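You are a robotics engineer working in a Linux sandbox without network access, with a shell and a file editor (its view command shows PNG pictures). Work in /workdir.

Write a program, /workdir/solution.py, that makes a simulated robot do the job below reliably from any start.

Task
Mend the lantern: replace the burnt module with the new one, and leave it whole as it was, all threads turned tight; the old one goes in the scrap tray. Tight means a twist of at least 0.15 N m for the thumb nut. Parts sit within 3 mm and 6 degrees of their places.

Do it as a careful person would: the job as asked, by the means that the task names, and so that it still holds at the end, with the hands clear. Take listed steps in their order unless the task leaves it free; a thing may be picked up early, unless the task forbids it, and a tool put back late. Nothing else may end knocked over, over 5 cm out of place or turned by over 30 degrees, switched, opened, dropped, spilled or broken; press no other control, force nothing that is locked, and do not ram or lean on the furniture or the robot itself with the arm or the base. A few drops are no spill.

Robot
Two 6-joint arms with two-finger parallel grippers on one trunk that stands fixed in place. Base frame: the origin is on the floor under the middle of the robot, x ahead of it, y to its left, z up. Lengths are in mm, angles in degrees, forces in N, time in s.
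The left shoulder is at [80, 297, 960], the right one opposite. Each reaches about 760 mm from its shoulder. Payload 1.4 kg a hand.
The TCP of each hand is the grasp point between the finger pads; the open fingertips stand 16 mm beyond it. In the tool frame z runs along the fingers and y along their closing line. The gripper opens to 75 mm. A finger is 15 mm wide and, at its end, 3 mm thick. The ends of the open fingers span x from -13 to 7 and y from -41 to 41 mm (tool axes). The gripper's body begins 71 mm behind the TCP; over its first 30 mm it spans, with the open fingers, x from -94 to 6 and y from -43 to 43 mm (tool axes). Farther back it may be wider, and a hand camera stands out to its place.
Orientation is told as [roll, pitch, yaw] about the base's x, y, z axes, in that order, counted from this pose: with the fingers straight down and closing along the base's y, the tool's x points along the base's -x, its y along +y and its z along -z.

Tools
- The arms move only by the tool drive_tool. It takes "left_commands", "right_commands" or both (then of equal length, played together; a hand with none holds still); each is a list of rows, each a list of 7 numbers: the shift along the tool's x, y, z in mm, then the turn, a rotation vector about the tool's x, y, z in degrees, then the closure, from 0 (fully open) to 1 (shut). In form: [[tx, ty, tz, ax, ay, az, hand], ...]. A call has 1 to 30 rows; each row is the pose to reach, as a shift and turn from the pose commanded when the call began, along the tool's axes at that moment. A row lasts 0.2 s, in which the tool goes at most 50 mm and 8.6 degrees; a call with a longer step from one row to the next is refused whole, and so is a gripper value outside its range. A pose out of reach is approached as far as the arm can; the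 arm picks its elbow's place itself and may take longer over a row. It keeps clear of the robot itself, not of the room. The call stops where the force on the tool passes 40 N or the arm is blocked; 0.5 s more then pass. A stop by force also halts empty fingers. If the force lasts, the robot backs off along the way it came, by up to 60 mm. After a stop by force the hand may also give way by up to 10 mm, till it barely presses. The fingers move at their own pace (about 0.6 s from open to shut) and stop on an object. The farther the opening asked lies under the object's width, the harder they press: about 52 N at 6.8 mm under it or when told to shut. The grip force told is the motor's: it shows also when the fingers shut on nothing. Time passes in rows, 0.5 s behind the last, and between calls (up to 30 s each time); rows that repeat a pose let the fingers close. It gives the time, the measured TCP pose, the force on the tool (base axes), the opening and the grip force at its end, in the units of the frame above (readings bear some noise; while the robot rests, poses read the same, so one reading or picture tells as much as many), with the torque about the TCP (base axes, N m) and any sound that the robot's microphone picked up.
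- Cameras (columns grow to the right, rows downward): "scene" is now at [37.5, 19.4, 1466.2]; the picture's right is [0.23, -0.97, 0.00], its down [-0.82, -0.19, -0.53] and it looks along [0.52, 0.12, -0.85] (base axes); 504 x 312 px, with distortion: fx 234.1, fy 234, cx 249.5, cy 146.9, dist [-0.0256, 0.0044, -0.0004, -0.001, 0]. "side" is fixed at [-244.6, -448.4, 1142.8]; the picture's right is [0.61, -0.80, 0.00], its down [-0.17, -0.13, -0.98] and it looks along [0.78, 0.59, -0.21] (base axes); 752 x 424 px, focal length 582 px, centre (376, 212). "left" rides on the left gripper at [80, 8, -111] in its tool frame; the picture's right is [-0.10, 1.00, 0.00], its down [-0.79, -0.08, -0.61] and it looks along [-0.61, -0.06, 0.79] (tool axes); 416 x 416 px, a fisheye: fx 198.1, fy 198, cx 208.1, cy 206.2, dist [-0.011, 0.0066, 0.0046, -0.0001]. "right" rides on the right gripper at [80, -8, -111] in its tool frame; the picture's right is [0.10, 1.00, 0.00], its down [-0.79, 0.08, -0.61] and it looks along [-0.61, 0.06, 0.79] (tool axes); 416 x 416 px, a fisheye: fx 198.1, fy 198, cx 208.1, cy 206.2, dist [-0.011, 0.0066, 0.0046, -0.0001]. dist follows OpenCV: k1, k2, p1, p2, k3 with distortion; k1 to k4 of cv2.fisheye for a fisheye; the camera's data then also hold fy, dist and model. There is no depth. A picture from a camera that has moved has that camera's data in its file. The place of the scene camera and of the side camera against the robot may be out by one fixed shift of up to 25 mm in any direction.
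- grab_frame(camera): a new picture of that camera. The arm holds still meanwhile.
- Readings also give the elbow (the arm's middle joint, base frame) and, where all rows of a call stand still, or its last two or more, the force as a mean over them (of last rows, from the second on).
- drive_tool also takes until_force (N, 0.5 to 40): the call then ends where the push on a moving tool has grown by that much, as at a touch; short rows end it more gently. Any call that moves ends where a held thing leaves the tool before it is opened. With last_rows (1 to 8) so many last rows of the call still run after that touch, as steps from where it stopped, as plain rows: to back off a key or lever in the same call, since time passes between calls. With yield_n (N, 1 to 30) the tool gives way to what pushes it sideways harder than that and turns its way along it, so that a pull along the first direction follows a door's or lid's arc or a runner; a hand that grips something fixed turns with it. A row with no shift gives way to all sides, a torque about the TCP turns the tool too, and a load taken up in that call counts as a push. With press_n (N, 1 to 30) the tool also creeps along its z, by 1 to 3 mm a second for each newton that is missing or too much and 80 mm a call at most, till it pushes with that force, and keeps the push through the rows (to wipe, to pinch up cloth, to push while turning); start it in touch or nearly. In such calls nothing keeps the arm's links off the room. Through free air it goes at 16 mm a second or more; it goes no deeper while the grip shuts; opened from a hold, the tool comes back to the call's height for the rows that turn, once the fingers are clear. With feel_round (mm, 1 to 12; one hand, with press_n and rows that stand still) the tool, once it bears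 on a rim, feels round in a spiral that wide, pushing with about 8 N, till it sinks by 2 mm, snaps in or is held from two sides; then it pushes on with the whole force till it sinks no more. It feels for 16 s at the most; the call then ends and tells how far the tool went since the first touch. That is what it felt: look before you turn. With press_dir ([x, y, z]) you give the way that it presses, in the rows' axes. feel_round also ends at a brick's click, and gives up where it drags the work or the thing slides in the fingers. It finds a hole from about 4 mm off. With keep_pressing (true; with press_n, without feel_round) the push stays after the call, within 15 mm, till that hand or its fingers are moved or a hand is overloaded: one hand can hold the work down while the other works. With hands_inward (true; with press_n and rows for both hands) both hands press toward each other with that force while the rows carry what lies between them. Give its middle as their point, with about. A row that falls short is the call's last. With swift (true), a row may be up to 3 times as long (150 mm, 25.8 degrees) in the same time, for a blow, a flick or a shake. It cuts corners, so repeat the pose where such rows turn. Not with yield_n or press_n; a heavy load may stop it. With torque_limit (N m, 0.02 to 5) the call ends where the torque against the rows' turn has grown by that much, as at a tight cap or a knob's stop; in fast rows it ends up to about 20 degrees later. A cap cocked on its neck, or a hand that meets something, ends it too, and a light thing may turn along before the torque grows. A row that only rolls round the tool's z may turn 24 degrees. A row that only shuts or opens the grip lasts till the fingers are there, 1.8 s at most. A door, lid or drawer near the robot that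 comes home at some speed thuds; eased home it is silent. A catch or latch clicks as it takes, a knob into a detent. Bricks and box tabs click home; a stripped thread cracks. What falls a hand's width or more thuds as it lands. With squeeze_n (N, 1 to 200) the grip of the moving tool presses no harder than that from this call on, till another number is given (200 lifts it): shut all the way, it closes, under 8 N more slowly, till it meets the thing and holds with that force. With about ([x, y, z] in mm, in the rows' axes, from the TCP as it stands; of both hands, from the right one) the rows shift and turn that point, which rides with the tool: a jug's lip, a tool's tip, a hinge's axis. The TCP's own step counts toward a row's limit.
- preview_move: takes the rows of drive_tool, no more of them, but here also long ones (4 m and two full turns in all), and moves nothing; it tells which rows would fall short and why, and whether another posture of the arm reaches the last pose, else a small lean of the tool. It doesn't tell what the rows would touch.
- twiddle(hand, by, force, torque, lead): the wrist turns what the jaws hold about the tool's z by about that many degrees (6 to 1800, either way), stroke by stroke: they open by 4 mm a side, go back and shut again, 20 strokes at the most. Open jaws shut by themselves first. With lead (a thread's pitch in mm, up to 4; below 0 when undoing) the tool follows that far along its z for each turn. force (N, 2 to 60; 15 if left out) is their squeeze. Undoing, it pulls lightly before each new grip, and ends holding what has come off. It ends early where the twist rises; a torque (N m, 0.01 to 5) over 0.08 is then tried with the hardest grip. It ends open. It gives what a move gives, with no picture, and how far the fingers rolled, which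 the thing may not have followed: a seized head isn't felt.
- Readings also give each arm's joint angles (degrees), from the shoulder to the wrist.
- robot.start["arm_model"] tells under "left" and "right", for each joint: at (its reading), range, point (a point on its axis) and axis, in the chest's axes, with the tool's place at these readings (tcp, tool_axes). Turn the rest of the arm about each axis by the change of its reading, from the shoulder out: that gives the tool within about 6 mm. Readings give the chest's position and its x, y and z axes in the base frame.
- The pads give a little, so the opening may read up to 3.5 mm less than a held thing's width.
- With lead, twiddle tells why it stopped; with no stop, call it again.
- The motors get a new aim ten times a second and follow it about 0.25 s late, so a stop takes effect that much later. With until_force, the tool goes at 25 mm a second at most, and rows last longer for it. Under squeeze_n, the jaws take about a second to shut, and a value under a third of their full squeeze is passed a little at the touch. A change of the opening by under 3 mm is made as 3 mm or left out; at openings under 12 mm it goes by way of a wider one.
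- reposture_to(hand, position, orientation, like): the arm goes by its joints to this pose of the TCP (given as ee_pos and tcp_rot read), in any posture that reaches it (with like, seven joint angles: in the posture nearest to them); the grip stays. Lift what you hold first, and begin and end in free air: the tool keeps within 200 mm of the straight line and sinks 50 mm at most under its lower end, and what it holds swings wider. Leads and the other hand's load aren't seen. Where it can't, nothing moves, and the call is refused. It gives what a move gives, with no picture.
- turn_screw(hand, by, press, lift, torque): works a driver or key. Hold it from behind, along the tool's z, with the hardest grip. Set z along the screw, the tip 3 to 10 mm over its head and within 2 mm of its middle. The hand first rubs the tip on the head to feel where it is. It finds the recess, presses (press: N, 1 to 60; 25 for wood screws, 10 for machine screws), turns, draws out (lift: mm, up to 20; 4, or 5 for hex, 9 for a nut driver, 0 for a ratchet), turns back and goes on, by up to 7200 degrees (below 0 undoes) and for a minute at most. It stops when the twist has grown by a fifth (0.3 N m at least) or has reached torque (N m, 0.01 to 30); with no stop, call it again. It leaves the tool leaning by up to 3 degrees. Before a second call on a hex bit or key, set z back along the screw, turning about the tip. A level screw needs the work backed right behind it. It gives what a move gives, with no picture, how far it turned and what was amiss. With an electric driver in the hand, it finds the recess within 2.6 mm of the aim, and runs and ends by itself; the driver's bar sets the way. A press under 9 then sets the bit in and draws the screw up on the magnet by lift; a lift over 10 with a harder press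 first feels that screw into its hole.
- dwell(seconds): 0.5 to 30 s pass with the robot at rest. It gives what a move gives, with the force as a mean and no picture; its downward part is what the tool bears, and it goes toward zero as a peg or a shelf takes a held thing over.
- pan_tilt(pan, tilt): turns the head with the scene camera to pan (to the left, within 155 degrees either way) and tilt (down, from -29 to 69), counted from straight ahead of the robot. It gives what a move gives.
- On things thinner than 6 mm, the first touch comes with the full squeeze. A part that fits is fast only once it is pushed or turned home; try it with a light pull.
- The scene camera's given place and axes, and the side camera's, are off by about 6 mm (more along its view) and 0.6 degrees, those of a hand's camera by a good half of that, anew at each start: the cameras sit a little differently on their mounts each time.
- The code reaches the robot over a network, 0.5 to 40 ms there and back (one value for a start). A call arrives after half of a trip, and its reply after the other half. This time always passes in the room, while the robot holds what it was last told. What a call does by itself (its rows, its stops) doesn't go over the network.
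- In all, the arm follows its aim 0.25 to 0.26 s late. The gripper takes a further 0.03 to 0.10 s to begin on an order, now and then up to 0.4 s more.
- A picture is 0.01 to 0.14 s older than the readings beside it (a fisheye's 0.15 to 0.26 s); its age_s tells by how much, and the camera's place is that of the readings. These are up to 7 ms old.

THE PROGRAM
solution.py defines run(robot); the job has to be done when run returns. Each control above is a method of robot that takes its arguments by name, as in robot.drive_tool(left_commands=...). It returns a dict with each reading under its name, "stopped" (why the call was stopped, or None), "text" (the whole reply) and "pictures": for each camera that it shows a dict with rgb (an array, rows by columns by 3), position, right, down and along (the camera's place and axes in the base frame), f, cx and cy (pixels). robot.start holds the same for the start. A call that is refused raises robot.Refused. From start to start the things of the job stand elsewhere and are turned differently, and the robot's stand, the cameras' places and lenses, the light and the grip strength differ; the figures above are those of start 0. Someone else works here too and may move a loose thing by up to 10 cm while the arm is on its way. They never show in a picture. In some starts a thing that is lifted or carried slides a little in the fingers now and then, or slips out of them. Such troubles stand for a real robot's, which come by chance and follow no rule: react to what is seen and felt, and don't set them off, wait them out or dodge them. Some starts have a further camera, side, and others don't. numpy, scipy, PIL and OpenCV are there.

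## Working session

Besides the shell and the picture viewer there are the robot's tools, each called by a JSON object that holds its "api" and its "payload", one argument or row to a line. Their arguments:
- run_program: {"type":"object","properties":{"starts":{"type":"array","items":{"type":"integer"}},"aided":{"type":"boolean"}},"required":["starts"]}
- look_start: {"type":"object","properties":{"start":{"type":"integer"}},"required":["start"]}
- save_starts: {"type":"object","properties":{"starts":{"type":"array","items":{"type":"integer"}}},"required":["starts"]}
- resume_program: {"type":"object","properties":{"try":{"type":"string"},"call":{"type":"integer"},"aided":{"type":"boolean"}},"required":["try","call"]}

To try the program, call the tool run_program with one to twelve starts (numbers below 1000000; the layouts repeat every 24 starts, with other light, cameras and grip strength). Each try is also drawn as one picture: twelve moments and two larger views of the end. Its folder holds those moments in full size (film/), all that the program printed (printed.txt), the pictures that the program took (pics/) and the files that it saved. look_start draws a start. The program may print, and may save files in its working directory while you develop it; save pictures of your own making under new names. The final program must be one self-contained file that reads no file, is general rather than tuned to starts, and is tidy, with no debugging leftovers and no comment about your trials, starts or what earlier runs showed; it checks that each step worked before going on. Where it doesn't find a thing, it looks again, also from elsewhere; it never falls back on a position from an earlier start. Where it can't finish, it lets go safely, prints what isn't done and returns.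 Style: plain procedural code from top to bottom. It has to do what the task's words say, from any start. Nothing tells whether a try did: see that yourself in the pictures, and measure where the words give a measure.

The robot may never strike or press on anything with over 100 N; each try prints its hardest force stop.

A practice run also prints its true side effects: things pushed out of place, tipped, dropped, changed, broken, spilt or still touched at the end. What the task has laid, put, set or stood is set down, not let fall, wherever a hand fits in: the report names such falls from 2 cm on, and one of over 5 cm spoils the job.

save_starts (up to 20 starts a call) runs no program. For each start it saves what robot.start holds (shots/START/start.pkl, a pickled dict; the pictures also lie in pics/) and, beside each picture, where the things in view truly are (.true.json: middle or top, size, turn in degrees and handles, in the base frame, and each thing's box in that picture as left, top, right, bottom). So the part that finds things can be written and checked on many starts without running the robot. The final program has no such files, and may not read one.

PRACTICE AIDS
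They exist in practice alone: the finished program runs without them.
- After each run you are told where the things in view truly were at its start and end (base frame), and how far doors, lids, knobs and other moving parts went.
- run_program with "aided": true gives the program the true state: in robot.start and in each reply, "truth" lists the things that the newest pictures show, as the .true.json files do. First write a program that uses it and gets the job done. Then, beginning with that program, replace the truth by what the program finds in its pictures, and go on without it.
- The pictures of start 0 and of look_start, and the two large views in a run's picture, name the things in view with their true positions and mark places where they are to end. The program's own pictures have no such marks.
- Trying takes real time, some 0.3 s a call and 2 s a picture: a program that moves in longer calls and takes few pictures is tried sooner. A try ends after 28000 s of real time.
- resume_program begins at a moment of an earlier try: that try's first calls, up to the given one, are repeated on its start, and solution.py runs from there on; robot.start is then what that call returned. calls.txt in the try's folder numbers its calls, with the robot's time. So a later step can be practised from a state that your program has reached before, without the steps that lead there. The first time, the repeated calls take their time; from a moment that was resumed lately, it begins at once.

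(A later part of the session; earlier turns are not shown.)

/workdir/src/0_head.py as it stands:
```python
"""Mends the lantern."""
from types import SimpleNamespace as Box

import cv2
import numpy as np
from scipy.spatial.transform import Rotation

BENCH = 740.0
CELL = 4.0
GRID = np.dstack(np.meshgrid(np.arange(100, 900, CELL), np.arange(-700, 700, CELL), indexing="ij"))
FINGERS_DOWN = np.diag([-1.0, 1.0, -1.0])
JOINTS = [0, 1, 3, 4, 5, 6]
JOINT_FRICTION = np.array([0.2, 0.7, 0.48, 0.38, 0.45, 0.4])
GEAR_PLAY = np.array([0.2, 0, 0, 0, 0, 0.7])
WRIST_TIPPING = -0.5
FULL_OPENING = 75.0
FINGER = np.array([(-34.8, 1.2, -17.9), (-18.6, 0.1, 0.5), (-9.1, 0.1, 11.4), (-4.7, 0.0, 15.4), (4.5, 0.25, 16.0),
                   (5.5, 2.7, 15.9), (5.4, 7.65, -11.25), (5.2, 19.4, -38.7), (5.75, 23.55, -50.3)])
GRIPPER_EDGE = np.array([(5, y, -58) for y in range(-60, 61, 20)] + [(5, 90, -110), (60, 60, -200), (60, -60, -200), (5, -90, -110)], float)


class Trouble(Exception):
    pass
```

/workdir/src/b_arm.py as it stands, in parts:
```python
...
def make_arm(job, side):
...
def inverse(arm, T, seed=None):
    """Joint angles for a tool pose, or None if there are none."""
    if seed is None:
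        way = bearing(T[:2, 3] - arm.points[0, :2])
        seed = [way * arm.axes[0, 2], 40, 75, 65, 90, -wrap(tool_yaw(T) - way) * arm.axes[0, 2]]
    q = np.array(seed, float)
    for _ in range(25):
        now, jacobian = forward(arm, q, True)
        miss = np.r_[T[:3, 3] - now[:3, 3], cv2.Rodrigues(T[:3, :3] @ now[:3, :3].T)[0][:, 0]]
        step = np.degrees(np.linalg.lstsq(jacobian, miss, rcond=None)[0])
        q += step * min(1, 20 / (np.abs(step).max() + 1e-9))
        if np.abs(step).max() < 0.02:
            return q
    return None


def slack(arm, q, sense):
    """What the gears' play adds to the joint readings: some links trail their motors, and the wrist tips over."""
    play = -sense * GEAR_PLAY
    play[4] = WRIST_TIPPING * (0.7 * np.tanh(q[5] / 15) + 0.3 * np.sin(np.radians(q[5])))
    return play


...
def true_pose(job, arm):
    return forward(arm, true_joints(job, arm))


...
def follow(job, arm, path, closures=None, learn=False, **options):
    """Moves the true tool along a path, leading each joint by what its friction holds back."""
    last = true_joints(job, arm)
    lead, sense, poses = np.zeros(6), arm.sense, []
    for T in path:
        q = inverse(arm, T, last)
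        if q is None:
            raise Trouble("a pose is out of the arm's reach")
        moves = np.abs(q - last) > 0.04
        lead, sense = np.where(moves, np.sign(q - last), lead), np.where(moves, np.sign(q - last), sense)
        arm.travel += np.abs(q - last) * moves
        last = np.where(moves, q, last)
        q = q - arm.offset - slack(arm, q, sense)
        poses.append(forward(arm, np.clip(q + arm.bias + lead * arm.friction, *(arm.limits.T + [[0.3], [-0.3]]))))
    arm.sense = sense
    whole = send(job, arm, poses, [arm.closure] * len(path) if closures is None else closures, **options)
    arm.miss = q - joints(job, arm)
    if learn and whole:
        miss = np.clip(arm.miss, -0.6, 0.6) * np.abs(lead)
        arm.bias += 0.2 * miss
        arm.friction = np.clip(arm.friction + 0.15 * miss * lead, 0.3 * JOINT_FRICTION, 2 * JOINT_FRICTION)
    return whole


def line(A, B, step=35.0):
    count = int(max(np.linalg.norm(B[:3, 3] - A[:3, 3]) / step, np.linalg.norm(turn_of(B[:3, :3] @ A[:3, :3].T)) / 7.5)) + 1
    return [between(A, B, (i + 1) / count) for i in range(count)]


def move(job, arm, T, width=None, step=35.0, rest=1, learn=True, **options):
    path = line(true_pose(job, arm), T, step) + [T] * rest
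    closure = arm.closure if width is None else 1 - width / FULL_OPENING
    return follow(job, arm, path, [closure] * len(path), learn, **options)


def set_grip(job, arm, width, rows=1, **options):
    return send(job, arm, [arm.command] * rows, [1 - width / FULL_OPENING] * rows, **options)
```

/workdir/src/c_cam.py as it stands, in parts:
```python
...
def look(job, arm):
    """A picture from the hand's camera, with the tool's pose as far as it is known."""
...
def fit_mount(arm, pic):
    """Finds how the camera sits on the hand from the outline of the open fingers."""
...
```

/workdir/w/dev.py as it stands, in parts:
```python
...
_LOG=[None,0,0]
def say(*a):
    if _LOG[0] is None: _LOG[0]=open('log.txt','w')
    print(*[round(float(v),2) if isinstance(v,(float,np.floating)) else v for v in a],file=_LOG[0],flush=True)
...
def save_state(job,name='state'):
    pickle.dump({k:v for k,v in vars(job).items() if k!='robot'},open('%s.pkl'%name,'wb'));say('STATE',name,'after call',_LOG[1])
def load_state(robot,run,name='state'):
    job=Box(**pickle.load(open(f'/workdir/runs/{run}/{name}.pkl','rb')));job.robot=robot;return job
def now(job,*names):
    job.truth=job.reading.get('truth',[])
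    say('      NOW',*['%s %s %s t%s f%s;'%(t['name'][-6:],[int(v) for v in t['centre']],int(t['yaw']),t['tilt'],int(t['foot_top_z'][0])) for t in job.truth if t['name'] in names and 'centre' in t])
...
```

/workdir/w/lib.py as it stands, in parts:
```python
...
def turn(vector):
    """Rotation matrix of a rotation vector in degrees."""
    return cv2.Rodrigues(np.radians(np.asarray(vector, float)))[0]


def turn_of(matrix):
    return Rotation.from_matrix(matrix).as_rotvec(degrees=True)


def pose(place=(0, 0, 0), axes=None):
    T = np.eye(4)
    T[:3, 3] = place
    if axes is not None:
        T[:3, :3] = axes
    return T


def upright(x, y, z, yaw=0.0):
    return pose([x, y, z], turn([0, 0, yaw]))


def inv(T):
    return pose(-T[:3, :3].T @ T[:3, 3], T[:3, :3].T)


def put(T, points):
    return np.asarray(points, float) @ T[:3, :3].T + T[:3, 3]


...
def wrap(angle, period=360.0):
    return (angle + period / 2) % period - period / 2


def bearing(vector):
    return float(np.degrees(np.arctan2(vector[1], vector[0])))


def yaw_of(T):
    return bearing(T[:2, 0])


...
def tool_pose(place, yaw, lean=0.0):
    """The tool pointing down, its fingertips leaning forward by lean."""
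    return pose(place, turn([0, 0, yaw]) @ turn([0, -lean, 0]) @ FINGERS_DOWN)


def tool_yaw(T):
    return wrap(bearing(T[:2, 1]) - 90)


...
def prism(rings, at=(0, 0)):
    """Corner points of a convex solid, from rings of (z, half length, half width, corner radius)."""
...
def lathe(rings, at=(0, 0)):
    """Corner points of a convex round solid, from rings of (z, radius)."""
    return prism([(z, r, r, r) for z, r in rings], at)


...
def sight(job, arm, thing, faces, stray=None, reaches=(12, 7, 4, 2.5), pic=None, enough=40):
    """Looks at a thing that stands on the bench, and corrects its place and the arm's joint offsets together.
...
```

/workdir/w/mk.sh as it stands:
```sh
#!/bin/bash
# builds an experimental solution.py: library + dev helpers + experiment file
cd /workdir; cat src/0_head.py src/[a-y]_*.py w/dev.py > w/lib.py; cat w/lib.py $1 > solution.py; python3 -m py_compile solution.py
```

View /workdir/w/a.png

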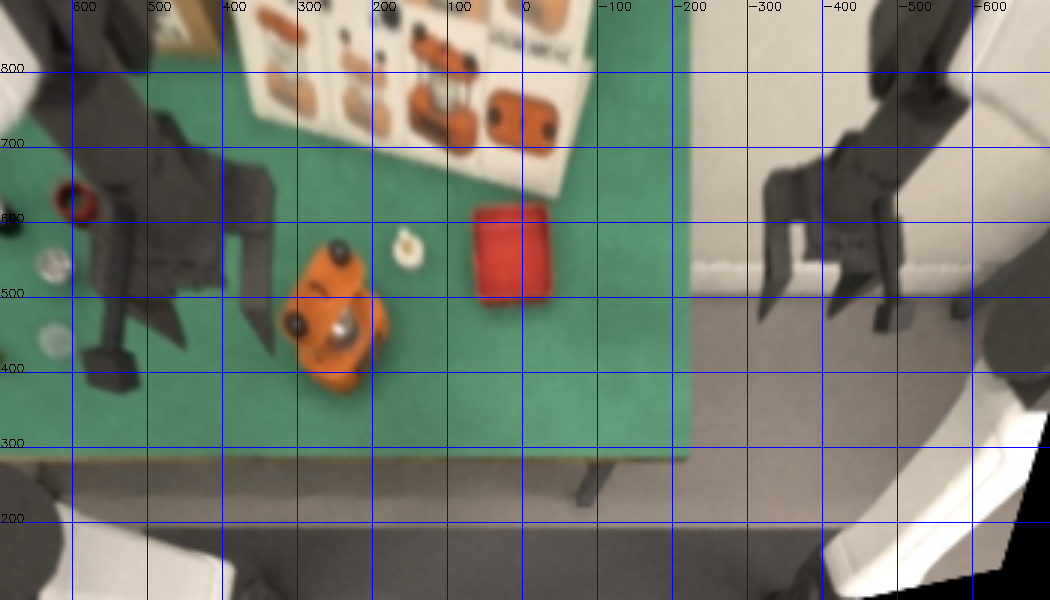

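```bash
cd /workdir; cat > w/ehead.py <<'E'
BASE=prism([(z,62.03,36.2,23.9) for z in (6.5,44.5)])
HOOD=prism([(z,61.6,29.35,23.1) for z in (112.1,115.05)])
NUTS=[lathe([(121.1,12.05),(131,12.05)],(s*47,0)) for s in(-1,1)]
FACES=[(BASE,'orange','green',1),(HOOD,'orange','green',1),(NUTS[0],'dark','coloured',1),(NUTS[1],'dark','coloured',1)]
ALL=('thumb nut','lantern base','lantern hood','lantern globe','cone reflector','burnt module','new module')
def down(job,arm,p,yaw,lean=0,**k):
    return move(job,arm,tool_pose(p,yaw,lean),**k)
def stroke(job,arm,N,z0,z1,a,b,width,wait,**k):
    n=int(abs(b-a)/20)+1
    path=[tool_pose([*N[:2],BENCH+z0],a)]*wait+[tool_pose([*N[:2],BENCH+z0+(z1-z0)*i/n],a+(b-a)*i/n) for i in range(1,n+1)]
    path+=path[-1:]
    return follow(job,arm,path,[1-width/75]*len(path),swift=True,**k)
def here(job,arm):
    T=true_pose(job,arm);return T[:3,3],tool_yaw(T)
def rise(job,arm,z,step=15,**k):
    p,y=here(job,arm);return down(job,arm,[*p[:2],BENCH+z],y,step=step,**k)
def rel(job,arm):
    T=inv(job.L.pose)@true_pose(job,arm);say('     tool in L',T[:3,3].round(1),turn_of(T[:3,:3]@FINGERS_DOWN).round(1))
E
cat w/ehead.py > w/e5.py; cat >> w/e5.py <<'E'
def run(robot):
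    job=Box(robot=robot,reading=robot.start);arm=job.arm=make_arm(job,'left');t0=time.time()
    tr=[t for t in robot.start['truth'] if t['name']=='lantern base'][0]
    L=job.L=Box(name='L',pose=upright(*tr['centre'][:2],740,tr['yaw']))
    down(job,arm,[350,340,930],0)
    f=fit_mount(arm,look(job,arm));say(f.x,f.rms,f.support);arm.mount=inv(f.T)
    down(job,arm,put(L.pose,[0,0,175]),0);sight(job,arm,L,FACES,(6,3),(16,10,6,4,2.5))
    for s,spot in((-1,(350,350)),(1,(350,400))):
        N=put(L.pose,[47*s,0,0]);mid=bearing(N[:2]-[60,300]);a,b=mid-108,mid+108
        down(job,arm,N+[0,0,160],b,width=44);sight(job,arm,L,FACES)
        down(job,arm,N+[0,0,155],a,width=44);sight(job,arm,L,FACES)
        N=put(L.pose,[47*s,0,0]);z=135.
        down(job,arm,N+[0,0,z],a,step=8);sight(job,arm,L,FACES);rel(job,arm)
        for k in range(14):
            N=put(L.pose,[47*s,0,0])
            stroke(job,arm,N,z,z+.6+(2.5 if k>=10 else 0),a,b,18,3);z+=.6;now(job,'thumb nut','lantern base')
            if k>=10:
                rise(job,arm,z+6,step=3,learn=False);now(job,'thumb nut','lantern base')
                o,P=arm.offset.copy(),arm.spread.copy()
                sight(job,arm,L,FACES[:2],(3,3));rel(job,arm)
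                if put(inv(L.pose),here(job,arm)[0])[2]>z+3.5 and [t for t in job.truth if t['name']=='lantern base'][0]['tilt']<1: break
                arm.offset,arm.spread=o,P
                rise(job,arm,z,step=3,learn=False)
            stroke(job,arm,N,z,z,b,a,44,2)
            if k%3==0: sight(job,arm,L,FACES[:2],(3,3));rel(job,arm)
        rise(job,arm,175,step=8);sight(job,arm,L,FACES[:2],(2,2));now(job,'thumb nut','lantern base')
        down(job,arm,[*spot,915],0);look(job,arm)
        down(job,arm,[*spot,740+19+15],0);look(job,arm)
        down(job,arm,[*spot,740+19-2],0,step=5,learn=False);now(job,'thumb nut');look(job,arm)
        set_grip(job,arm,44,2);look(job,arm);now(job,'thumb nut')
        rise(job,arm,60);look(job,arm);rise(job,arm,175,step=35)
        save_state(job,'n%d'%s)
    say(time.time()-t0)
E
bash w/mk.sh w/e5.py
```

```text
(no output)
```

{"api": "run_program", "payload": {
  "starts": [0],
  "aided": true
}}

```text
start 0: the program ran to its end; ended at 203 s after 96 calls; force stops 3, the hardest at 45 N; side effects: none; picture: runs/010_start0/film.png
truly, at the start (base frame, mm): lantern base middle [429.0, 232.0, 804.0], turned -31.0 degrees; new module middle [556.0, 151.0, 760.0], turned 125.0 degrees; cone reflector middle [429.0, 232.0, 811.0], turned -31.0 degrees; lantern globe middle [429.0, 232.0, 818.0], turned -31.0 degrees; lantern hood middle [429.0, 232.0, 860.0], turned -31.0 degrees; thumb nut middle [389.0, 256.0, 863.0], turned -31.0 degrees; thumb nut middle [469.0, 207.0, 863.0], turned -31.0 degrees; burnt module middle [429.0, 232.0, 812.0], turned -31.0 degrees; scrap tray top [544.0, 12.0, 744.0], turned -176.0 degrees; scrap tray middle [544.0, 12.0, 753.0], turned -176.0 degrees
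truly, at the end (base frame, mm): lantern base middle [367.0, 326.0, 804.0], turned 146.0 degrees; new module middle [556.0, 151.0, 760.0], turned 125.0 degrees; cone reflector middle [366.0, 325.0, 811.0], turned 146.0 degrees; lantern globe middle [367.0, 326.0, 818.0], turned 146.0 degrees; lantern hood middle [367.0, 326.0, 860.0], turned 146.0 degrees; thumb nut middle [406.0, 300.0, 863.0], turned 146.0 degrees; thumb nut middle [328.0, 352.0, 863.0], turned 150.0 degrees; burnt module middle [367.0, 325.0, 812.0], turned 147.0 degrees; scrap tray top [544.0, 12.0, 744.0], turned -176.0 degrees; round lens middle [435.0, 620.0, 745.0], turned -90.0 degrees; wide reflector middle [525.0, 610.0, 751.0], turned -90.0 degrees; torch bezel middle [615.0, 590.0, 750.0], turned -90.0 degrees; scrap tray middle [544.0, 12.0, 753.0], turned -176.0 degrees; torch head middle [595.0, 690.0, 761.0], turned -90.0 degrees
```

```bash
cd /workdir; grep -v '^  \.' runs/010_start0/log.txt | cut -c1-170
```

```text
[ 3.78  0.8  -0.42 -0.22  0.07  0.  ] 0.14 87.66
  SEE 4 L rms 0.18 sup 174 / 294 dq [ 0.66 -0.16 -0.14  0.46  2.29 -0.1 ] dW [-2.51  1.09  0.83] -> [427.4 234.2] -30.2
  SEE 6 L rms 0.25 sup 180 / 332 dq [-0.06  0.03 -0.11  0.26 -0.41 -0.75] dW [ 0.76  0.11 -0.66] -> [428.1 233.9] -30.8
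  SEE 8 L rms 0.24 sup 137 / 271 dq [ 0.09 -0.07 -0.   -0.26 -0.05 -0.08] dW [ 0.14 -0.07 -0.1 ] -> [428.2 233.8] -30.9
  SEE 10 L rms 0.28 sup 138 / 288 dq [-0.17 -0.14  0.11 -0.08  0.01  0.02] dW [-0.17 -0.12  0.04] -> [428.  233.8] -30.9
     tool in L [-12.7 -76.8 134.8] [ -0.1   0.3 132.2]
      NOW n base [419, 245, 817] -31 t14 f738; mb nut [373, 281, 865] -31 t14 f854; mb nut [451, 233, 884] -31 t14 f873;
  SEE 13 L rms 1.03 sup 3 / 219 dq [-1.66  0.19 -0.16  0.01  0.02  0.01] dW [-0.2  -4.05 -1.7 ] -> [425.8 230.4] -32.6
     tool in L [-79.3   9.9 159.6] [ -1.1   7.9 -81.9]
      NOW n base [369, 331, 804] 141 t0 f740; mb nut [406, 301, 863] 141 t0 f856; mb nut [332, 360, 863] 144 t0 f856;
      NOW n base [369, 331, 804] 141 t0 f740; mb nut [406, 301, 863] 141 t0 f856; mb nut [332, 360, 863] 144 t0 f856;
      NOW n base [369, 331, 804] 141 t0 f740; mb nut [406, 301, 863] 141 t0 f856; mb nut [332, 360, 863] 144 t0 f856;
  SEE 20 L rms 0.0 sup 0 / 261 dq [0. 0. 0. 0. 0. 0.] dW [0. 0. 0.] -> [428.  233.8] -30.9
     tool in L [-47.3   1.3 137.8] [  0.3   0.5 -84.4]
      NOW n base [369, 331, 804] 141 t0 f740; mb nut [406, 301, 863] 141 t0 f856; mb nut [332, 360, 863] 144 t0 f856;
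      NOW n base [369, 331, 804] 141 t0 f740; mb nut [406, 301, 863] 141 t0 f856; mb nut [332, 360, 863] 144 t0 f856;
      NOW n base [369, 331, 804] 141 t0 f740; mb nut [406, 301, 863] 141 t0 f856; mb nut [332, 360, 863] 144 t0 f856;
  SEE 27 L rms 0.0 sup 0 / 259 dq [0. 0. 0. 0. 0. 0.] dW [0. 0. 0.] -> [428.  233.8] -30.9
     tool in L [-47.2   1.2 139.7] [  0.3   0.6 -84.5]
      NOW n base [369, 331, 804] 141 t0 f740; mb nut [406, 301, 863] 141 t0 f856; mb nut [332, 360, 863] 144 t0 f856;
      NOW n base [369, 331, 804] 141 t0 f740; mb nut [406, 301, 863] 141 t0 f856; mb nut [332, 360, 863] 144 t0 f856;
      NOW n base [369, 331, 804] 141 t0 f740; mb nut [406, 301, 863] 141 t0 f856; mb nut [332, 360, 863] 144 t0 f856;
  SEE 34 L rms 0.0 sup 0 / 259 dq [0. 0. 0. 0. 0. 0.] dW [0. 0. 0.] -> [428.  233.8] -30.9
     tool in L [-46.8   1.3 140.3] [  0.4   0.4 -84.6]
      NOW n base [369, 331, 804] 141 t0 f740; mb nut [406, 301, 863] 141 t0 f856; mb nut [332, 360, 863] 144 t0 f856;
      NOW n base [369, 331, 804] 141 t0 f740; mb nut [406, 301, 863] 141 t0 f856; mb nut [332, 360, 863] 144 t0 f856;
  SEE 37 L rms 0.69 sup 13 / 257 dq [ 1.53 -0.23 -0.46 -0.11 -0.07  0.23] dW [-3.77  2.94 -3.72] -> [426.3 238.3] -34.6
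     tool in L [-47.   -1.8 146.8] [  0.1   0.5 133. ]
  SEE 39 L rms 0.6 sup 10 / 234 dq [ 2.05 -0.01 -0.17 -0.06 -0.13  0.22] dW [-1.7   1.84 -1.29] -> [427.5 236.2] -32.2
      NOW n base [369, 331, 804] 141 t0 f740; mb nut [406, 301, 863] 141 t0 f856; mb nut [332, 360, 863] 144 t0 f856;
      NOW mb nut [406, 305, 863] 144 t0 f856; mb nut [330, 360, 863] 147 t0 f856;
      NOW mb nut [406, 305, 863] 144 t0 f856; mb nut [330, 360, 863] 147 t0 f856;
STATE n-1 after call 50
  SEE 52 L rms 1.17 sup 5 / 296 dq [ 0.85 -0.04  0.89  0.99 -0.43  0.27] dW [-0.2  -0.16  0.1 ] -> [427.8 233.8] -30.8
  SEE 54 L rms 0.66 sup 3 / 235 dq [-0.8  -1.05 -0.2  -0.13  0.54 -0.86] dW [-1.2   0.14 -0.45] -> [427.  234.5] -31.3
  SEE 56 L rms 2.46 sup 0 / 245 dq [-0.03 -0.04 -0.01 -0.01  0.01 -0.03] dW [-0.04  0.01 -0.02] -> [428.  233.8] -30.9
     tool in L [ 77.3 -75.5 133. ] [ -0.7  -0.5 128.9]
      NOW n base [368, 333, 804] 144 t0 f740; mb nut [406, 305, 863] 144 t0 f856; mb nut [330, 360, 863] 147 t0 f856;
  SEE 59 L rms 0.0 sup 0 / 264 dq [0. 0. 0. 0. 0. 0.] dW [0. 0. 0.] -> [428.  233.8] -30.9
     tool in L [ 50.3   1.8 128.9] [  0.2  -0.1 -89.6]
      NOW n base [368, 333, 804] 144 t0 f740; mb nut [406, 305, 863] 144 t0 f856; mb nut [330, 360, 863] 147 t0 f856;
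      NOW n base [368, 333, 804] 144 t0 f740; mb nut [406, 305, 863] 144 t0 f856; mb nut [330, 360, 863] 147 t0 f856;
      NOW n base [368, 333, 804] 144 t0 f740; mb nut [406, 305, 863] 144 t0 f856; mb nut [330, 360, 863] 147 t0 f856;
  SEE 66 L rms 0.0 sup 0 / 259 dq [0. 0. 0. 0. 0. 0.] dW [0. 0. 0.] -> [428.  233.8] -30.9
     tool in L [ 49.4   5.  131.8] [  1.1   0.7 -89.7]
      NOW n base [368, 333, 804] 144 t0 f740; mb nut [406, 305, 863] 144 t0 f856; mb nut [330, 360, 863] 147 t0 f856;
      NOW n base [368, 333, 804] 144 t0 f740; mb nut [406, 305, 863] 144 t0 f856; mb nut [330, 360, 863] 147 t0 f856;
      NOW n base [368, 333, 804] 144 t0 f740; mb nut [406, 305, 863] 144 t0 f856; mb nut [330, 360, 863] 147 t0 f856;
  SEE 73 L rms 0.0 sup 0 / 258 dq [ 0. -0.  0.  0.  0.  0.] dW [0. 0. 0.] -> [428.  233.8] -30.9
     tool in L [ 50.1   4.3 133.2] [  1.1   0.7 -89.7]
      NOW n base [368, 333, 804] 144 t0 f740; mb nut [406, 305, 863] 144 t0 f856; mb nut [330, 360, 863] 147 t0 f856;
      NOW n base [368, 333, 804] 144 t0 f740; mb nut [406, 305, 863] 144 t0 f856; mb nut [330, 360, 863] 147 t0 f856;
      NOW n base [368, 333, 804] 144 t0 f740; mb nut [406, 305, 863] 144 t0 f856; mb nut [330, 360, 863] 147 t0 f856;
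  SEE 80 L rms 0.0 sup 0 / 256 dq [0. 0. 0. 0. 0. 0.] dW [0. 0. 0.] -> [428.  233.8] -30.9
     tool in L [ 49.6   4.6 135.3] [  1.1   0.8 -89.6]
      NOW n base [368, 333, 804] 144 t0 f740; mb nut [406, 305, 863] 144 t0 f856; mb nut [330, 360, 863] 147 t0 f856;
      NOW n base [368, 333, 804] 144 t0 f740; mb nut [406, 305, 863] 144 t0 f856; mb nut [330, 360, 863] 147 t0 f856;
  SEE 83 L rms 0.22 sup 22 / 224 dq [ 1.19  0.02  0.14 -0.02 -0.08  0.41] dW [-0.59  3.38 -4.97] -> [429.2 237. ] -35.9
     tool in L [ 54.6   4.6 148.2] [ -0.4  -0.9 127.8]
  SEE 85 L rms 0.29 sup 20 / 205 dq [ 1.79  0.33 -0.22 -0.13 -0.14  0.63] dW [-1.95  1.7  -3.35] -> [427.2 236.3] -34.2
      NOW n base [368, 333, 804] 144 t0 f740; mb nut [406, 305, 863] 144 t0 f856; mb nut [330, 360, 863] 147 t0 f856;
      NOW mb nut [406, 305, 863] 144 t0 f856; mb nut [330, 360, 863] 147 t0 f856;
      NOW mb nut [406, 300, 863] 146 t0 f856; mb nut [328, 352, 863] 150 t0 f856;
STATE n1 after call 96
160.96
```

```bash
cd /workdir; python3 - <<'E'
s=open('src/b_arm.py').read()
old=s[s.index('def line('):s.index('def set_grip')]
new='''def outward(arm, place):
    """The yaw of the tool at which the wrist's roll is in the middle of its range."""
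    return bearing(np.asarray(place)[:2] - arm.points[0, :2])


def line(arm, A, B, step=35.0):
    """Poses along a straight line, with the wrist rolling the way that its range allows."""
    a, b = (outward(arm, T[:3, 3]) + wrap(tool_yaw(T) - outward(arm, T[:3, 3])) for T in (A, B))
    A, B = (pose(T[:3, 3], turn([0, 0, -yaw]) @ T[:3, :3]) for T, yaw in ((A, a), (B, b)))
    angle = np.hypot(b - a, np.linalg.norm(turn_of(B[:3, :3] @ A[:3, :3].T)))
    count = int(max(np.linalg.norm(B[:3, 3] - A[:3, 3]) / step, angle / 7.5)) + 1
    shares = np.arange(1, count + 1) / count
    return [pose(T[:3, 3], turn([0, 0, a + share * (b - a)]) @ T[:3, :3])
            for share, T in ((share, between(A, B, share)) for share in shares)]


def move(job, arm, T, width=None, step=35.0, rest=1, learn=True, **options):
    path = line(arm, true_pose(job, arm), T, step) + [T] * rest
    closure = arm.closure if width is None else 1 - width / FULL_OPENING
    return follow(job, arm, path, [closure] * len(path), learn, **options)


'''
s=s.replace(old,new)
s=s.replace("""        if q is None:
            raise""","""        if q is None or headroom(arm, q) < -4:
            raise""")
s=s.replace("def slack(",'''def headroom(arm, q):
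    """How many degrees the joints stay inside their ranges."""
    return min((q - arm.limits[:, 0]).min(), (arm.limits[:, 1] - q).min())


def slack(''')
s=s.replace("way = bearing(T[:2, 3] - arm.points[0, :2])","way = outward(arm, T[:3, 3])")
open('src/b_arm.py','w').write(s)
s=open('w/e5.py').read()
s=s.replace("L.pose,[0,0,175]),0);sight","L.pose,[0,0,175]),0);assert sight").replace("sight(job,arm,L,FACES);rel","assert sight(job,arm,L,FACES);rel").replace("if k%3==0: sight","if k%3==0: assert sight")
s=s.replace("assert sight(job,arm,L,FACES[:2],(3,3));rel(job,arm)\n        rise","assert sight(job,arm,L,FACES[:2],(3,3));rel(job,arm)\n        rise")
open('w/e5.py','w').write(s)
E
bash w/mk.sh w/e5.py
```

```text
(no output)
```

{"api": "run_program", "payload": {
  "starts": [0],
  "aided": true
}}

```text
start 0: the program ran to its end; ended at 200 s after 98 calls; force stops 0; side effects: none; picture: runs/011_start0/film.png
truly, at the start (base frame, mm): lantern base middle [429.0, 232.0, 804.0], turned -31.0 degrees; new module middle [556.0, 151.0, 760.0], turned 125.0 degrees; cone reflector middle [429.0, 232.0, 811.0], turned -31.0 degrees; lantern globe middle [429.0, 232.0, 818.0], turned -31.0 degrees; lantern hood middle [429.0, 232.0, 860.0], turned -31.0 degrees; thumb nut middle [389.0, 256.0, 863.0], turned -31.0 degrees; thumb nut middle [469.0, 207.0, 863.0], turned -31.0 degrees; burnt module middle [429.0, 232.0, 812.0], turned -31.0 degrees; scrap tray top [544.0, 12.0, 744.0], turned -176.0 degrees; scrap tray middle [544.0, 12.0, 753.0], turned -176.0 degrees
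truly, at the end (base frame, mm): lantern base middle [431.0, 232.0, 804.0], turned -30.0 degrees; new module middle [556.0, 151.0, 760.0], turned 125.0 degrees; cone reflector middle [430.0, 233.0, 811.0], turned -30.0 degrees; lantern globe middle [430.0, 233.0, 818.0], turned -29.0 degrees; lantern hood middle [430.0, 233.0, 860.0], turned -30.0 degrees; thumb nut middle [352.0, 351.0, 747.0], turned 97.0 degrees; thumb nut middle [353.0, 398.0, 747.0], turned 113.0 degrees; burnt module middle [430.0, 233.0, 812.0], turned -30.0 degrees; scrap tray top [544.0, 12.0, 744.0], turned -176.0 degrees; round lens middle [435.0, 620.0, 745.0], turned -90.0 degrees; wide reflector middle [525.0, 610.0, 751.0], turned -90.0 degrees; torch bezel middle [615.0, 590.0, 750.0], turned -90.0 degrees; scrap tray middle [544.0, 12.0, 753.0], turned -176.0 degrees; torch head middle [595.0, 690.0, 761.0], turned -90.0 degrees
```

```bash
cd /workdir; grep -v '^  \.' runs/011_start0/log.txt | cut -c1-150
```

```text
[ 3.82  0.74 -0.55 -0.21  0.09 -0.02] 0.14 89.61
  SEE 4 L rms 0.19 sup 175 / 296 dq [ 0.69 -0.14 -0.14  0.48  2.19 -0.07] dW [-2.77  1.15  0.76] -> [427.2 234.4] -30.2
  SEE 6 L rms 0.23 sup 177 / 332 dq [-0.13 -0.04 -0.01  0.22 -0.33 -0.6 ] dW [ 0.61  0.06 -0.58] -> [427.8 234.2] -30.8
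  SEE 9 L rms 0.24 sup 180 / 322 dq [ 0.48 -0.58  0.83 -0.9  -0.11 -0.61] dW [-1.37 -1.09  0.29] -> [426.  233.9] -30.5
  SEE 11 L rms 0.38 sup 165 / 343 dq [-0.15 -0.11 -0.09  0.11  0.01  0.39] dW [ 0.16  0.12 -0.05] -> [426.2 233.9] -30.6
     tool in L [-48.4   0.6 134.5] [ -0.2   0.2 -84.1]
      NOW n base [428, 232, 804] -30 t0 f740; mb nut [388, 256, 864] -178 t0 f856; mb nut [469, 209, 863] -30 t0 f856;
  SEE 14 L rms 0.22 sup 120 / 265 dq [ 0.26  0.09  0.09 -0.26 -0.02  0.03] dW [-0.08  0.38  1.39] -> [426.4 234.3] -29.2
     tool in L [-46.    0.7 135. ] [  0.7   0.3 -86.6]
      NOW n base [428, 232, 804] -30 t0 f740; mb nut [388, 256, 865] 35 t0 f857; mb nut [469, 209, 863] -30 t0 f856;
      NOW n base [428, 233, 804] -30 t0 f740; mb nut [388, 257, 865] -104 t0 f858; mb nut [469, 209, 864] -30 t0 f856;
      NOW n base [428, 233, 804] -30 t0 f740; mb nut [387, 256, 866] 115 t0 f858; mb nut [469, 209, 863] -30 t0 f856;
  SEE 21 L rms 0.23 sup 119 / 262 dq [ 0.    0.03 -0.01 -0.09 -0.01  0.01] dW [-0.24 -0.04 -0.07] -> [426.1 234.4] -29.3
     tool in L [-46.6   1.6 137.6] [  0.5   0.5 -86.3]
      NOW n base [428, 233, 804] -31 t0 f740; mb nut [387, 257, 866] -27 t0 f859; mb nut [468, 209, 863] -31 t0 f856;
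      NOW n base [428, 233, 804] -31 t0 f740; mb nut [387, 257, 867] -170 t0 f859; mb nut [468, 209, 863] -31 t0 f856;
      NOW n base [427, 233, 804] -31 t0 f740; mb nut [387, 257, 868] 46 t0 f860; mb nut [468, 209, 863] -31 t0 f856;
  SEE 28 L rms 0.21 sup 119 / 262 dq [ 0.06  0.02  0.01 -0.12 -0.03  0.02] dW [-0.2   0.48 -0.27] -> [426.2 234.9] -29.5
     tool in L [-46.6   0.8 139.1] [  0.4   0.5 -86.1]
      NOW n base [427, 233, 804] -31 t0 f740; mb nut [387, 257, 868] -101 t0 f861; mb nut [468, 209, 863] -31 t0 f856;
      NOW n base [427, 234, 804] -31 t0 f740; mb nut [387, 258, 869] 121 t0 f861; mb nut [468, 210, 863] -31 t0 f856;
      NOW n base [427, 234, 804] -31 t0 f740; mb nut [387, 258, 870] -21 t0 f862; mb nut [467, 210, 863] -31 t0 f856;
  SEE 35 L rms 0.22 sup 116 / 258 dq [ 0.01  0.   -0.02 -0.02  0.    0.01] dW [-0.18  0.   -0.18] -> [426. 235.] -29.7
     tool in L [-47.3   1.1 141.2] [  0.5   0.4 -85.5]
      NOW n base [427, 234, 804] -31 t0 f740; mb nut [386, 258, 873] -163 t0 f865; mb nut [467, 210, 863] -31 t0 f856;
      NOW n base [427, 234, 804] -31 t0 f740; mb nut [387, 259, 875] -163 t1 f868; mb nut [467, 210, 863] -31 t0 f856;
  SEE 38 L rms 0.26 sup 109 / 272 dq [-0.24  0.05 -0.14  0.54 -0.3   0.06] dW [-0.3  -1.59 -0.98] -> [425.  233.8] -30.7
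     tool in L [-45.9  -0.4 147.5] [ -0.2   0.8 131.9]
  SEE 40 L rms 0.24 sup 116 / 244 dq [-0.09  0.12  0.01  0.21 -0.04  0.02] dW [-0.05 -0.62  0.18] -> [424.6 233.3] -30.5
      NOW n base [427, 234, 804] -31 t0 f740; mb nut [387, 260, 902] -163 t1 f894; mb nut [467, 210, 863] -31 t0 f856;
      NOW mb nut [352, 351, 748] 97 t2 f740; mb nut [467, 210, 863] -31 t0 f856;
      NOW mb nut [352, 351, 747] 97 t0 f740; mb nut [467, 210, 863] -31 t0 f856;
STATE n-1 after call 51
  SEE 53 L rms 0.25 sup 142 / 290 dq [-0.14  0.07 -0.02 -0.14  0.01 -0.38] dW [ 0.02  0.02 -0.18] -> [424.7 233.3] -30.7
  SEE 56 L rms 0.34 sup 126 / 312 dq [ 0.13 -0.2   0.1  -0.33  0.13 -0.86] dW [-0.28 -0.1   0.14] -> [424.4 233.3] -30.5
  SEE 58 L rms 0.35 sup 123 / 340 dq [ 0.14 -0.08  0.15  0.02  0.06  0.44] dW [0.19 0.13 0.03] -> [424.6 233.3] -30.5
     tool in L [ 45.2  -0.4 134.9] [ -0.1   0.2 -89.9]
      NOW n base [427, 233, 804] -31 t0 f740; mb nut [352, 351, 747] 97 t0 f740; mb nut [468, 209, 864] -175 t0 f856;
  SEE 61 L rms 0.29 sup 91 / 257 dq [ 0.02  0.09 -0.1   0.23  0.12 -0.01] dW [-2.13 -0.99 -0.01] -> [422.3 233.6] -30.5
     tool in L [ 47.8   2.8 135.4] [  0.3   0.7 -90.1]
      NOW n base [427, 233, 804] -31 t0 f740; mb nut [352, 351, 747] 97 t0 f740; mb nut [467, 209, 865] 40 t0 f857;
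      NOW n base [427, 233, 804] -31 t0 f740; mb nut [352, 351, 747] 97 t0 f740; mb nut [467, 209, 866] -105 t0 f858;
      NOW n base [427, 232, 804] -31 t0 f740; mb nut [352, 351, 747] 97 t0 f740; mb nut [467, 208, 866] 116 t0 f858;
  SEE 68 L rms 0.26 sup 91 / 257 dq [0.04 0.13 0.02 0.2  0.25 0.02] dW [-0.93 -0.28 -0.38] -> [421.3 233.8] -30.9
     tool in L [ 46.1   2.8 136.8] [  0.2   0.9 -89.8]
      NOW n base [427, 231, 804] -32 t0 f740; mb nut [352, 351, 747] 97 t0 f740; mb nut [467, 207, 867] -20 t0 f859;
      NOW n base [428, 232, 804] -31 t0 f740; mb nut [352, 351, 747] 97 t0 f740; mb nut [469, 208, 867] -159 t0 f860;
      NOW n base [429, 232, 804] -31 t0 f740; mb nut [352, 351, 747] 97 t0 f740; mb nut [469, 208, 868] 60 t0 f860;
  SEE 75 L rms 0.22 sup 93 / 256 dq [ 0.06 -0.01  0.12 -0.12  0.11  0.02] dW [1.23 0.65 0.98] -> [422.7 233.7] -29.9
     tool in L [ 45.1   0.  138.4] [  0.1   0.9 -90.8]
      NOW n base [430, 232, 804] -30 t0 f740; mb nut [352, 351, 747] 97 t0 f740; mb nut [470, 208, 868] -81 t0 f861;
      NOW n base [430, 232, 804] -30 t0 f740; mb nut [352, 351, 747] 97 t0 f740; mb nut [471, 209, 869] 135 t0 f862;
      NOW n base [430, 232, 804] -30 t0 f740; mb nut [352, 351, 747] 97 t0 f740; mb nut [471, 209, 870] -15 t1 f862;
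  SEE 82 L rms 0.19 sup 97 / 256 dq [ 0.07 -0.06  0.11 -0.07  0.07  0.01] dW [1.25 0.82 0.85] -> [424.2 233.8] -29.1
     tool in L [ 45.   -1.  140.3] [  0.3   0.3 -91.8]
      NOW n base [431, 232, 804] -30 t0 f740; mb nut [352, 351, 747] 97 t0 f740; mb nut [471, 209, 874] -152 t1 f866;
      NOW n base [431, 232, 804] -30 t0 f740; mb nut [352, 351, 747] 97 t0 f740; mb nut [472, 209, 878] -152 t0 f871;
  SEE 85 L rms 0.29 sup 93 / 232 dq [-0.1  -0.06  0.07  0.11 -0.12  0.02] dW [ 1.09 -0.1  -1.41] -> [425.1 233.2] -30.5
     tool in L [ 48.6   0.3 148.4] [ -0.   -0.  126.1]
  SEE 87 L rms 0.25 sup 103 / 215 dq [ 0.    0.07 -0.03  0.04 -0.04  0.03] dW [-0.5  -0.02  0.02] -> [424.7 233.4] -30.5
      NOW n base [431, 232, 804] -30 t0 f740; mb nut [352, 351, 747] 97 t0 f740; mb nut [472, 209, 903] -152 t0 f896;
      NOW mb nut [352, 351, 747] 97 t0 f740; mb nut [353, 399, 748] 113 t1 f740;
      NOW mb nut [352, 351, 747] 97 t0 f740; mb nut [353, 398, 747] 113 t0 f740;
STATE n1 after call 98
262.57
```

```bash
cd /workdir; cat w/ehead.py > w/e6.py; cat >> w/e6.py <<'E'
def run(robot):
    job=load_state(robot,'011_start0','n1');arm=job.arm;L=job.L;_LOG[1]=98
    y=yaw_of(L.pose)
    down(job,arm,put(L.pose,[0,0,165]),y+90,width=75);sight(job,arm,L,FACES[:2],(3,3))
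    down(job,arm,put(L.pose,[0,0,165]),y);sight(job,arm,L,FACES[:2]);y=yaw_of(L.pose)
    down(job,arm,put(L.pose,[0,0,125]),y,step=10);sight(job,arm,L,FACES[:2]);rel(job,arm)
    set_grip(job,arm,52,3);look(job,arm);now(job,*ALL)
    rise(job,arm,135,step=4);look(job,arm);now(job,*ALL)
    rise(job,arm,170,step=10);look(job,arm);now(job,*ALL)
    save_state(job,'hoodup')
    down(job,arm,[450,400,910],0);look(job,arm)
    down(job,arm,[450,400,740+21+15],0);look(job,arm)
    down(job,arm,[450,400,740+21-2],0,step=5,learn=False);look(job,arm);now(job,'lantern hood')
    set_grip(job,arm,75,3);look(job,arm);now(job,'lantern hood')
    rise(job,arm,70);look(job,arm);rise(job,arm,165,step=35);look(job,arm)
    for dy in (90,-60,0):
        down(job,arm,put(L.pose,[0,0,150]),y+dy);sight(job,arm,L,FACES[:1],(3,3))
    now(job,*ALL)
    save_state(job,'hood')
E
bash w/mk.sh w/e6.py
```

```text
(no output)
```

{"api": "resume_program", "payload": {
  "try": "runs/011_start0",
  "call": 98,
  "aided": true
}}

```text
start 0: the program ran to its end; ended at 231 s after 30 calls; force stops 0; side effects: none; picture: runs/012_start0/film.png
truly, at the start (base frame, mm): lantern base middle [429.0, 232.0, 804.0], turned -31.0 degrees; new module middle [556.0, 151.0, 760.0], turned 125.0 degrees; cone reflector middle [429.0, 232.0, 811.0], turned -31.0 degrees; lantern globe middle [429.0, 232.0, 818.0], turned -31.0 degrees; lantern hood middle [429.0, 232.0, 860.0], turned -31.0 degrees; thumb nut middle [389.0, 256.0, 863.0], turned -31.0 degrees; thumb nut middle [469.0, 207.0, 863.0], turned -31.0 degrees; burnt module middle [429.0, 232.0, 812.0], turned -31.0 degrees; scrap tray top [544.0, 12.0, 744.0], turned -176.0 degrees; scrap tray middle [544.0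, 12.0, 753.0], turned -176.0 degrees
truly, at the end (base frame, mm): lantern base middle [431.0, 232.0, 804.0], turned -30.0 degrees; new module middle [556.0, 151.0, 760.0], turned 125.0 degrees; cone reflector middle [430.0, 233.0, 811.0], turned -30.0 degrees; lantern globe middle [430.0, 232.0, 818.0], turned -29.0 degrees; lantern hood middle [454.0, 399.0, 756.0], turned 0.0 degrees; thumb nut middle [352.0, 351.0, 747.0], turned 97.0 degrees; thumb nut middle [353.0, 398.0, 747.0], turned 113.0 degrees; burnt module middle [430.0, 233.0, 812.0], turned -30.0 degrees; scrap tray top [544.0, 12.0, 744.0], turned -176.0 degrees; scrap tray middle [544.0, 12.0, 753.0], turned -176.0 degrees; leaflet middle [779.0, 130.0, 873.0], turned -105.0 degrees; wide reflector middle [525.0, 610.0, 751.0], turned -90.0 degrees; round lens middle [435.0, 620.0, 745.0], turned -90.0 degrees; torch bezel middle [615.0, 590.0, 750.0], turned -90.0 degrees
```

```bash
cd /workdir; cut -c1-250 runs/012_start0/log.txt; cat > w/km.py <<'E'
import sys,pickle,cv2,numpy as np
# km.py out cols scale box run n n n ...
out,cols,sc,box,run=sys.argv[1],int(sys.argv[2]),float(sys.argv[3]),sys.argv[4],sys.argv[5]
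ims=[]
for n in sys.argv[6:]:
    r=run
    if '/' in n: r,n=n.split('/')
    im=pickle.load(open(f'runs/{r}/k/%03d.pkl'%int(n),'rb'))['raw']['rgb'][...,::-1]
    if box!='-':
        x0,y0,x1,y1=map(int,box.split(','));im=im[y0:y1,x0:x1]
    im=cv2.resize(np.ascontiguousarray(im),None,fx=sc,fy=sc,interpolation=cv2.INTER_CUBIC);cv2.putText(im,n,(3,14),0,.5,(0,255,255));ims.append(im)
h,w=max(i.shape[0] for i in ims),max(i.shape[1] for i in ims)
W=np.zeros((h*((len(ims)+cols-1)//cols),w*cols,3),np.uint8)
for k,im in enumerate(ims): W[h*(k//cols):h*(k//cols)+im.shape[0],w*(k%cols):w*(k%cols)+im.shape[1]]=im
cv2.imwrite(out,W)
E
ls runs/012_start0/k
```

```text
  . 99 t 202.1 10 l [423.5 230.9 904.6] 59.7 F [-3.7, 0.2, -0.7] [-0.04, -0.04, -0.02] o 74.6 0.0 
  SEE 100 L rms 0.22 sup 119 / 241 dq [-0.01 -0.15 -0.12  0.27  0.08  0.04] dW [ 0.19 -0.47  0.13] -> [424.6 232.9] -30.3
  . 101 t 205.8 15 l [424.1 234.  903.4] -30.5 F [-0.8, 0.5, -0.4] [-0.03, 0.04, 0.08] o 74.6 0.0 
  SEE 102 L rms 0.24 sup 126 / 239 dq [ 0.21  0.04  0.08  0.02  0.11 -0.56] dW [-0.13  0.    0.19] -> [424.5 233. ] -30.1
  . 103 t 207.4 5 l [425.  233.7 865.8] -30.2 F [0.4, -0.5, 2.5] [0.05, 0.02, -0.01] o 74.6 0.1 
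  SEE 104 L rms 0.25 sup 155 / 277 dq [ 0.09 -0.1   0.02  0.05  0.09  0.47] dW [ 0.11  0.12 -0.07] -> [424.6 233.1] -30.2
     tool in L [ -0.1   0.1 126.4] [0.3 0.2 0.4]
  . 105 t 208.8 3 l [424.2 232.8 864.7] -29.8 F [-0.9, -0.9, 1.3] [0.06, -0.02, -0.01] o 57.3 40.6 
      NOW n base [431, 232, 804] -30 t0 f740; module [556, 151, 760] 125 t0 f740; lector [430, 233, 811] -30 t0 f803;  globe [430, 233, 818] -29 t0 f786; n hood [430, 233, 860] -29 t0 f844; mb nut [352, 351, 747] 97 t0 f740; mb nut [353, 398, 747] 11
  . 107 t 210.2 4 l [423.6 232.2 872.6] -29.5 F [-0.3, -1.1, -2.9] [0.05, -0.07, 0.04] o 57.3 40.4 
      NOW n base [431, 232, 804] -30 t0 f740; module [556, 151, 760] 125 t0 f740; lector [430, 233, 811] -30 t0 f803;  globe [430, 232, 818] -29 t0 f786; n hood [430, 233, 867] -30 t1 f850; mb nut [352, 351, 747] 97 t0 f740; mb nut [353, 398, 747] 11
  . 109 t 211.7 5 l [425.1 231.2 910.8] -29.6 F [3.5, -0.7, -1.3] [-0.02, 0.04, -0.03] o 57.3 40.8 
      NOW n base [431, 232, 804] -30 t0 f740; module [556, 151, 760] 125 t0 f740; lector [430, 233, 811] -30 t0 f803;  globe [430, 232, 818] -29 t0 f786; n hood [431, 232, 905] -30 t0 f889; mb nut [352, 351, 747] 97 t0 f740; mb nut [353, 398, 747] 11
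STATE hoodup after call 110
  . 111 t 213.4 6 l [449.  402.5 908.1] 0.4 F [-5.5, -0.8, -1.5] [0.02, -0.04, -0.03] o 57.3 40.3 
  . 113 t 215.0 5 l [449.8 401.4 775.2] -0.1 F [0.7, 0.1, 1.4] [0.0, 0.05, 0.08] o 57.3 40.9 
  . 115 t 216.5 5 l [450.2 399.5 762. ] -0.1 F [1.8, 0.3, 3.0] [0.02, 0.0, -0.06] o 57.3 40.9 
      NOW n hood [454, 400, 756] 0 t1 f740;
  . 117 t 217.9 3 l [449.9 398.8 759.4] -0.1 F [-1.1, 0.5, 2.3] [0.0, 0.04, -0.01] o 75.0 0.0 
      NOW n hood [454, 399, 756] 0 t0 f740;
  . 119 t 219.4 5 l [449.7 398.  810. ] -0.1 F [2.8, 1.2, -2.5] [0.02, -0.05, 0.04] o 75.0 0.1 
  . 121 t 220.8 4 l [450.3 397.5 905.4] -0.0 F [0.6, 0.6, -0.8] [0.04, -0.02, 0.0] o 75.0 0.1 
  . 123 t 223.1 9 l [426.3 231.2 893.1] 59.6 F [4.5, -0.7, 0.1] [-0.04, 0.01, 0.0] o 75.0 0.0 
  SEE 124 L rms 0.3 sup 70 / 116 dq [-0.07 -0.06 -0.05  0.06 -0.02  0.02] dW [ 0.29 -0.52 -0.35] -> [424.6 232.5] -30.6
  . 125 t 228.1 22 l [425.  232.3 892.2] -90.4 F [3.8, -0.8, -0.7] [-0.01, 0.0, 0.01] o 75.0 0.1 
  SEE 126 L rms 0.21 sup 84 / 116 dq [ 0.12  0.03 -0.11 -0.04 -0.02 -0.1 ] dW [-1.35  0.56  1.17] -> [423.7 233.6] -29.4
  . 127 t 230.8 11 l [423.1 232.8 889.3] -30.1 F [0.2, -1.1, -0.3] [0.03, -0.04, -0.02] o 75.0 0.0 
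  SEE 128 L rms 0.2 sup 87 / 114 dq [-0.04 -0.02  0.11 -0.06 -0.    0.05] dW [ 1.27  0.1  -0.98] -> [424.9 233.1] -30.4
      NOW n base [431, 232, 804] -30 t0 f740; module [556, 151, 760] 125 t0 f740; lector [430, 233, 811] -30 t0 f803;  globe [430, 232, 818] -29 t0 f786; n hood [454, 399, 756] 0 t0 f740; mb nut [352, 351, 747] 97 t0 f740; mb nut [353, 398, 747] 113 
STATE hood after call 128
100.pkl
102.pkl
104.pkl
106.pkl
108.pkl
110.pkl
112.pkl
114.pkl
116.pkl
118.pkl
120.pkl
122.pkl
124.pkl
126.pkl
128.pkl
```

```bash
cd /workdir; python3 w/km.py w/a.png 3 2.4 90,70,330,300 012_start0 104 110 120 124 126 128
```

```text
(no output)
```

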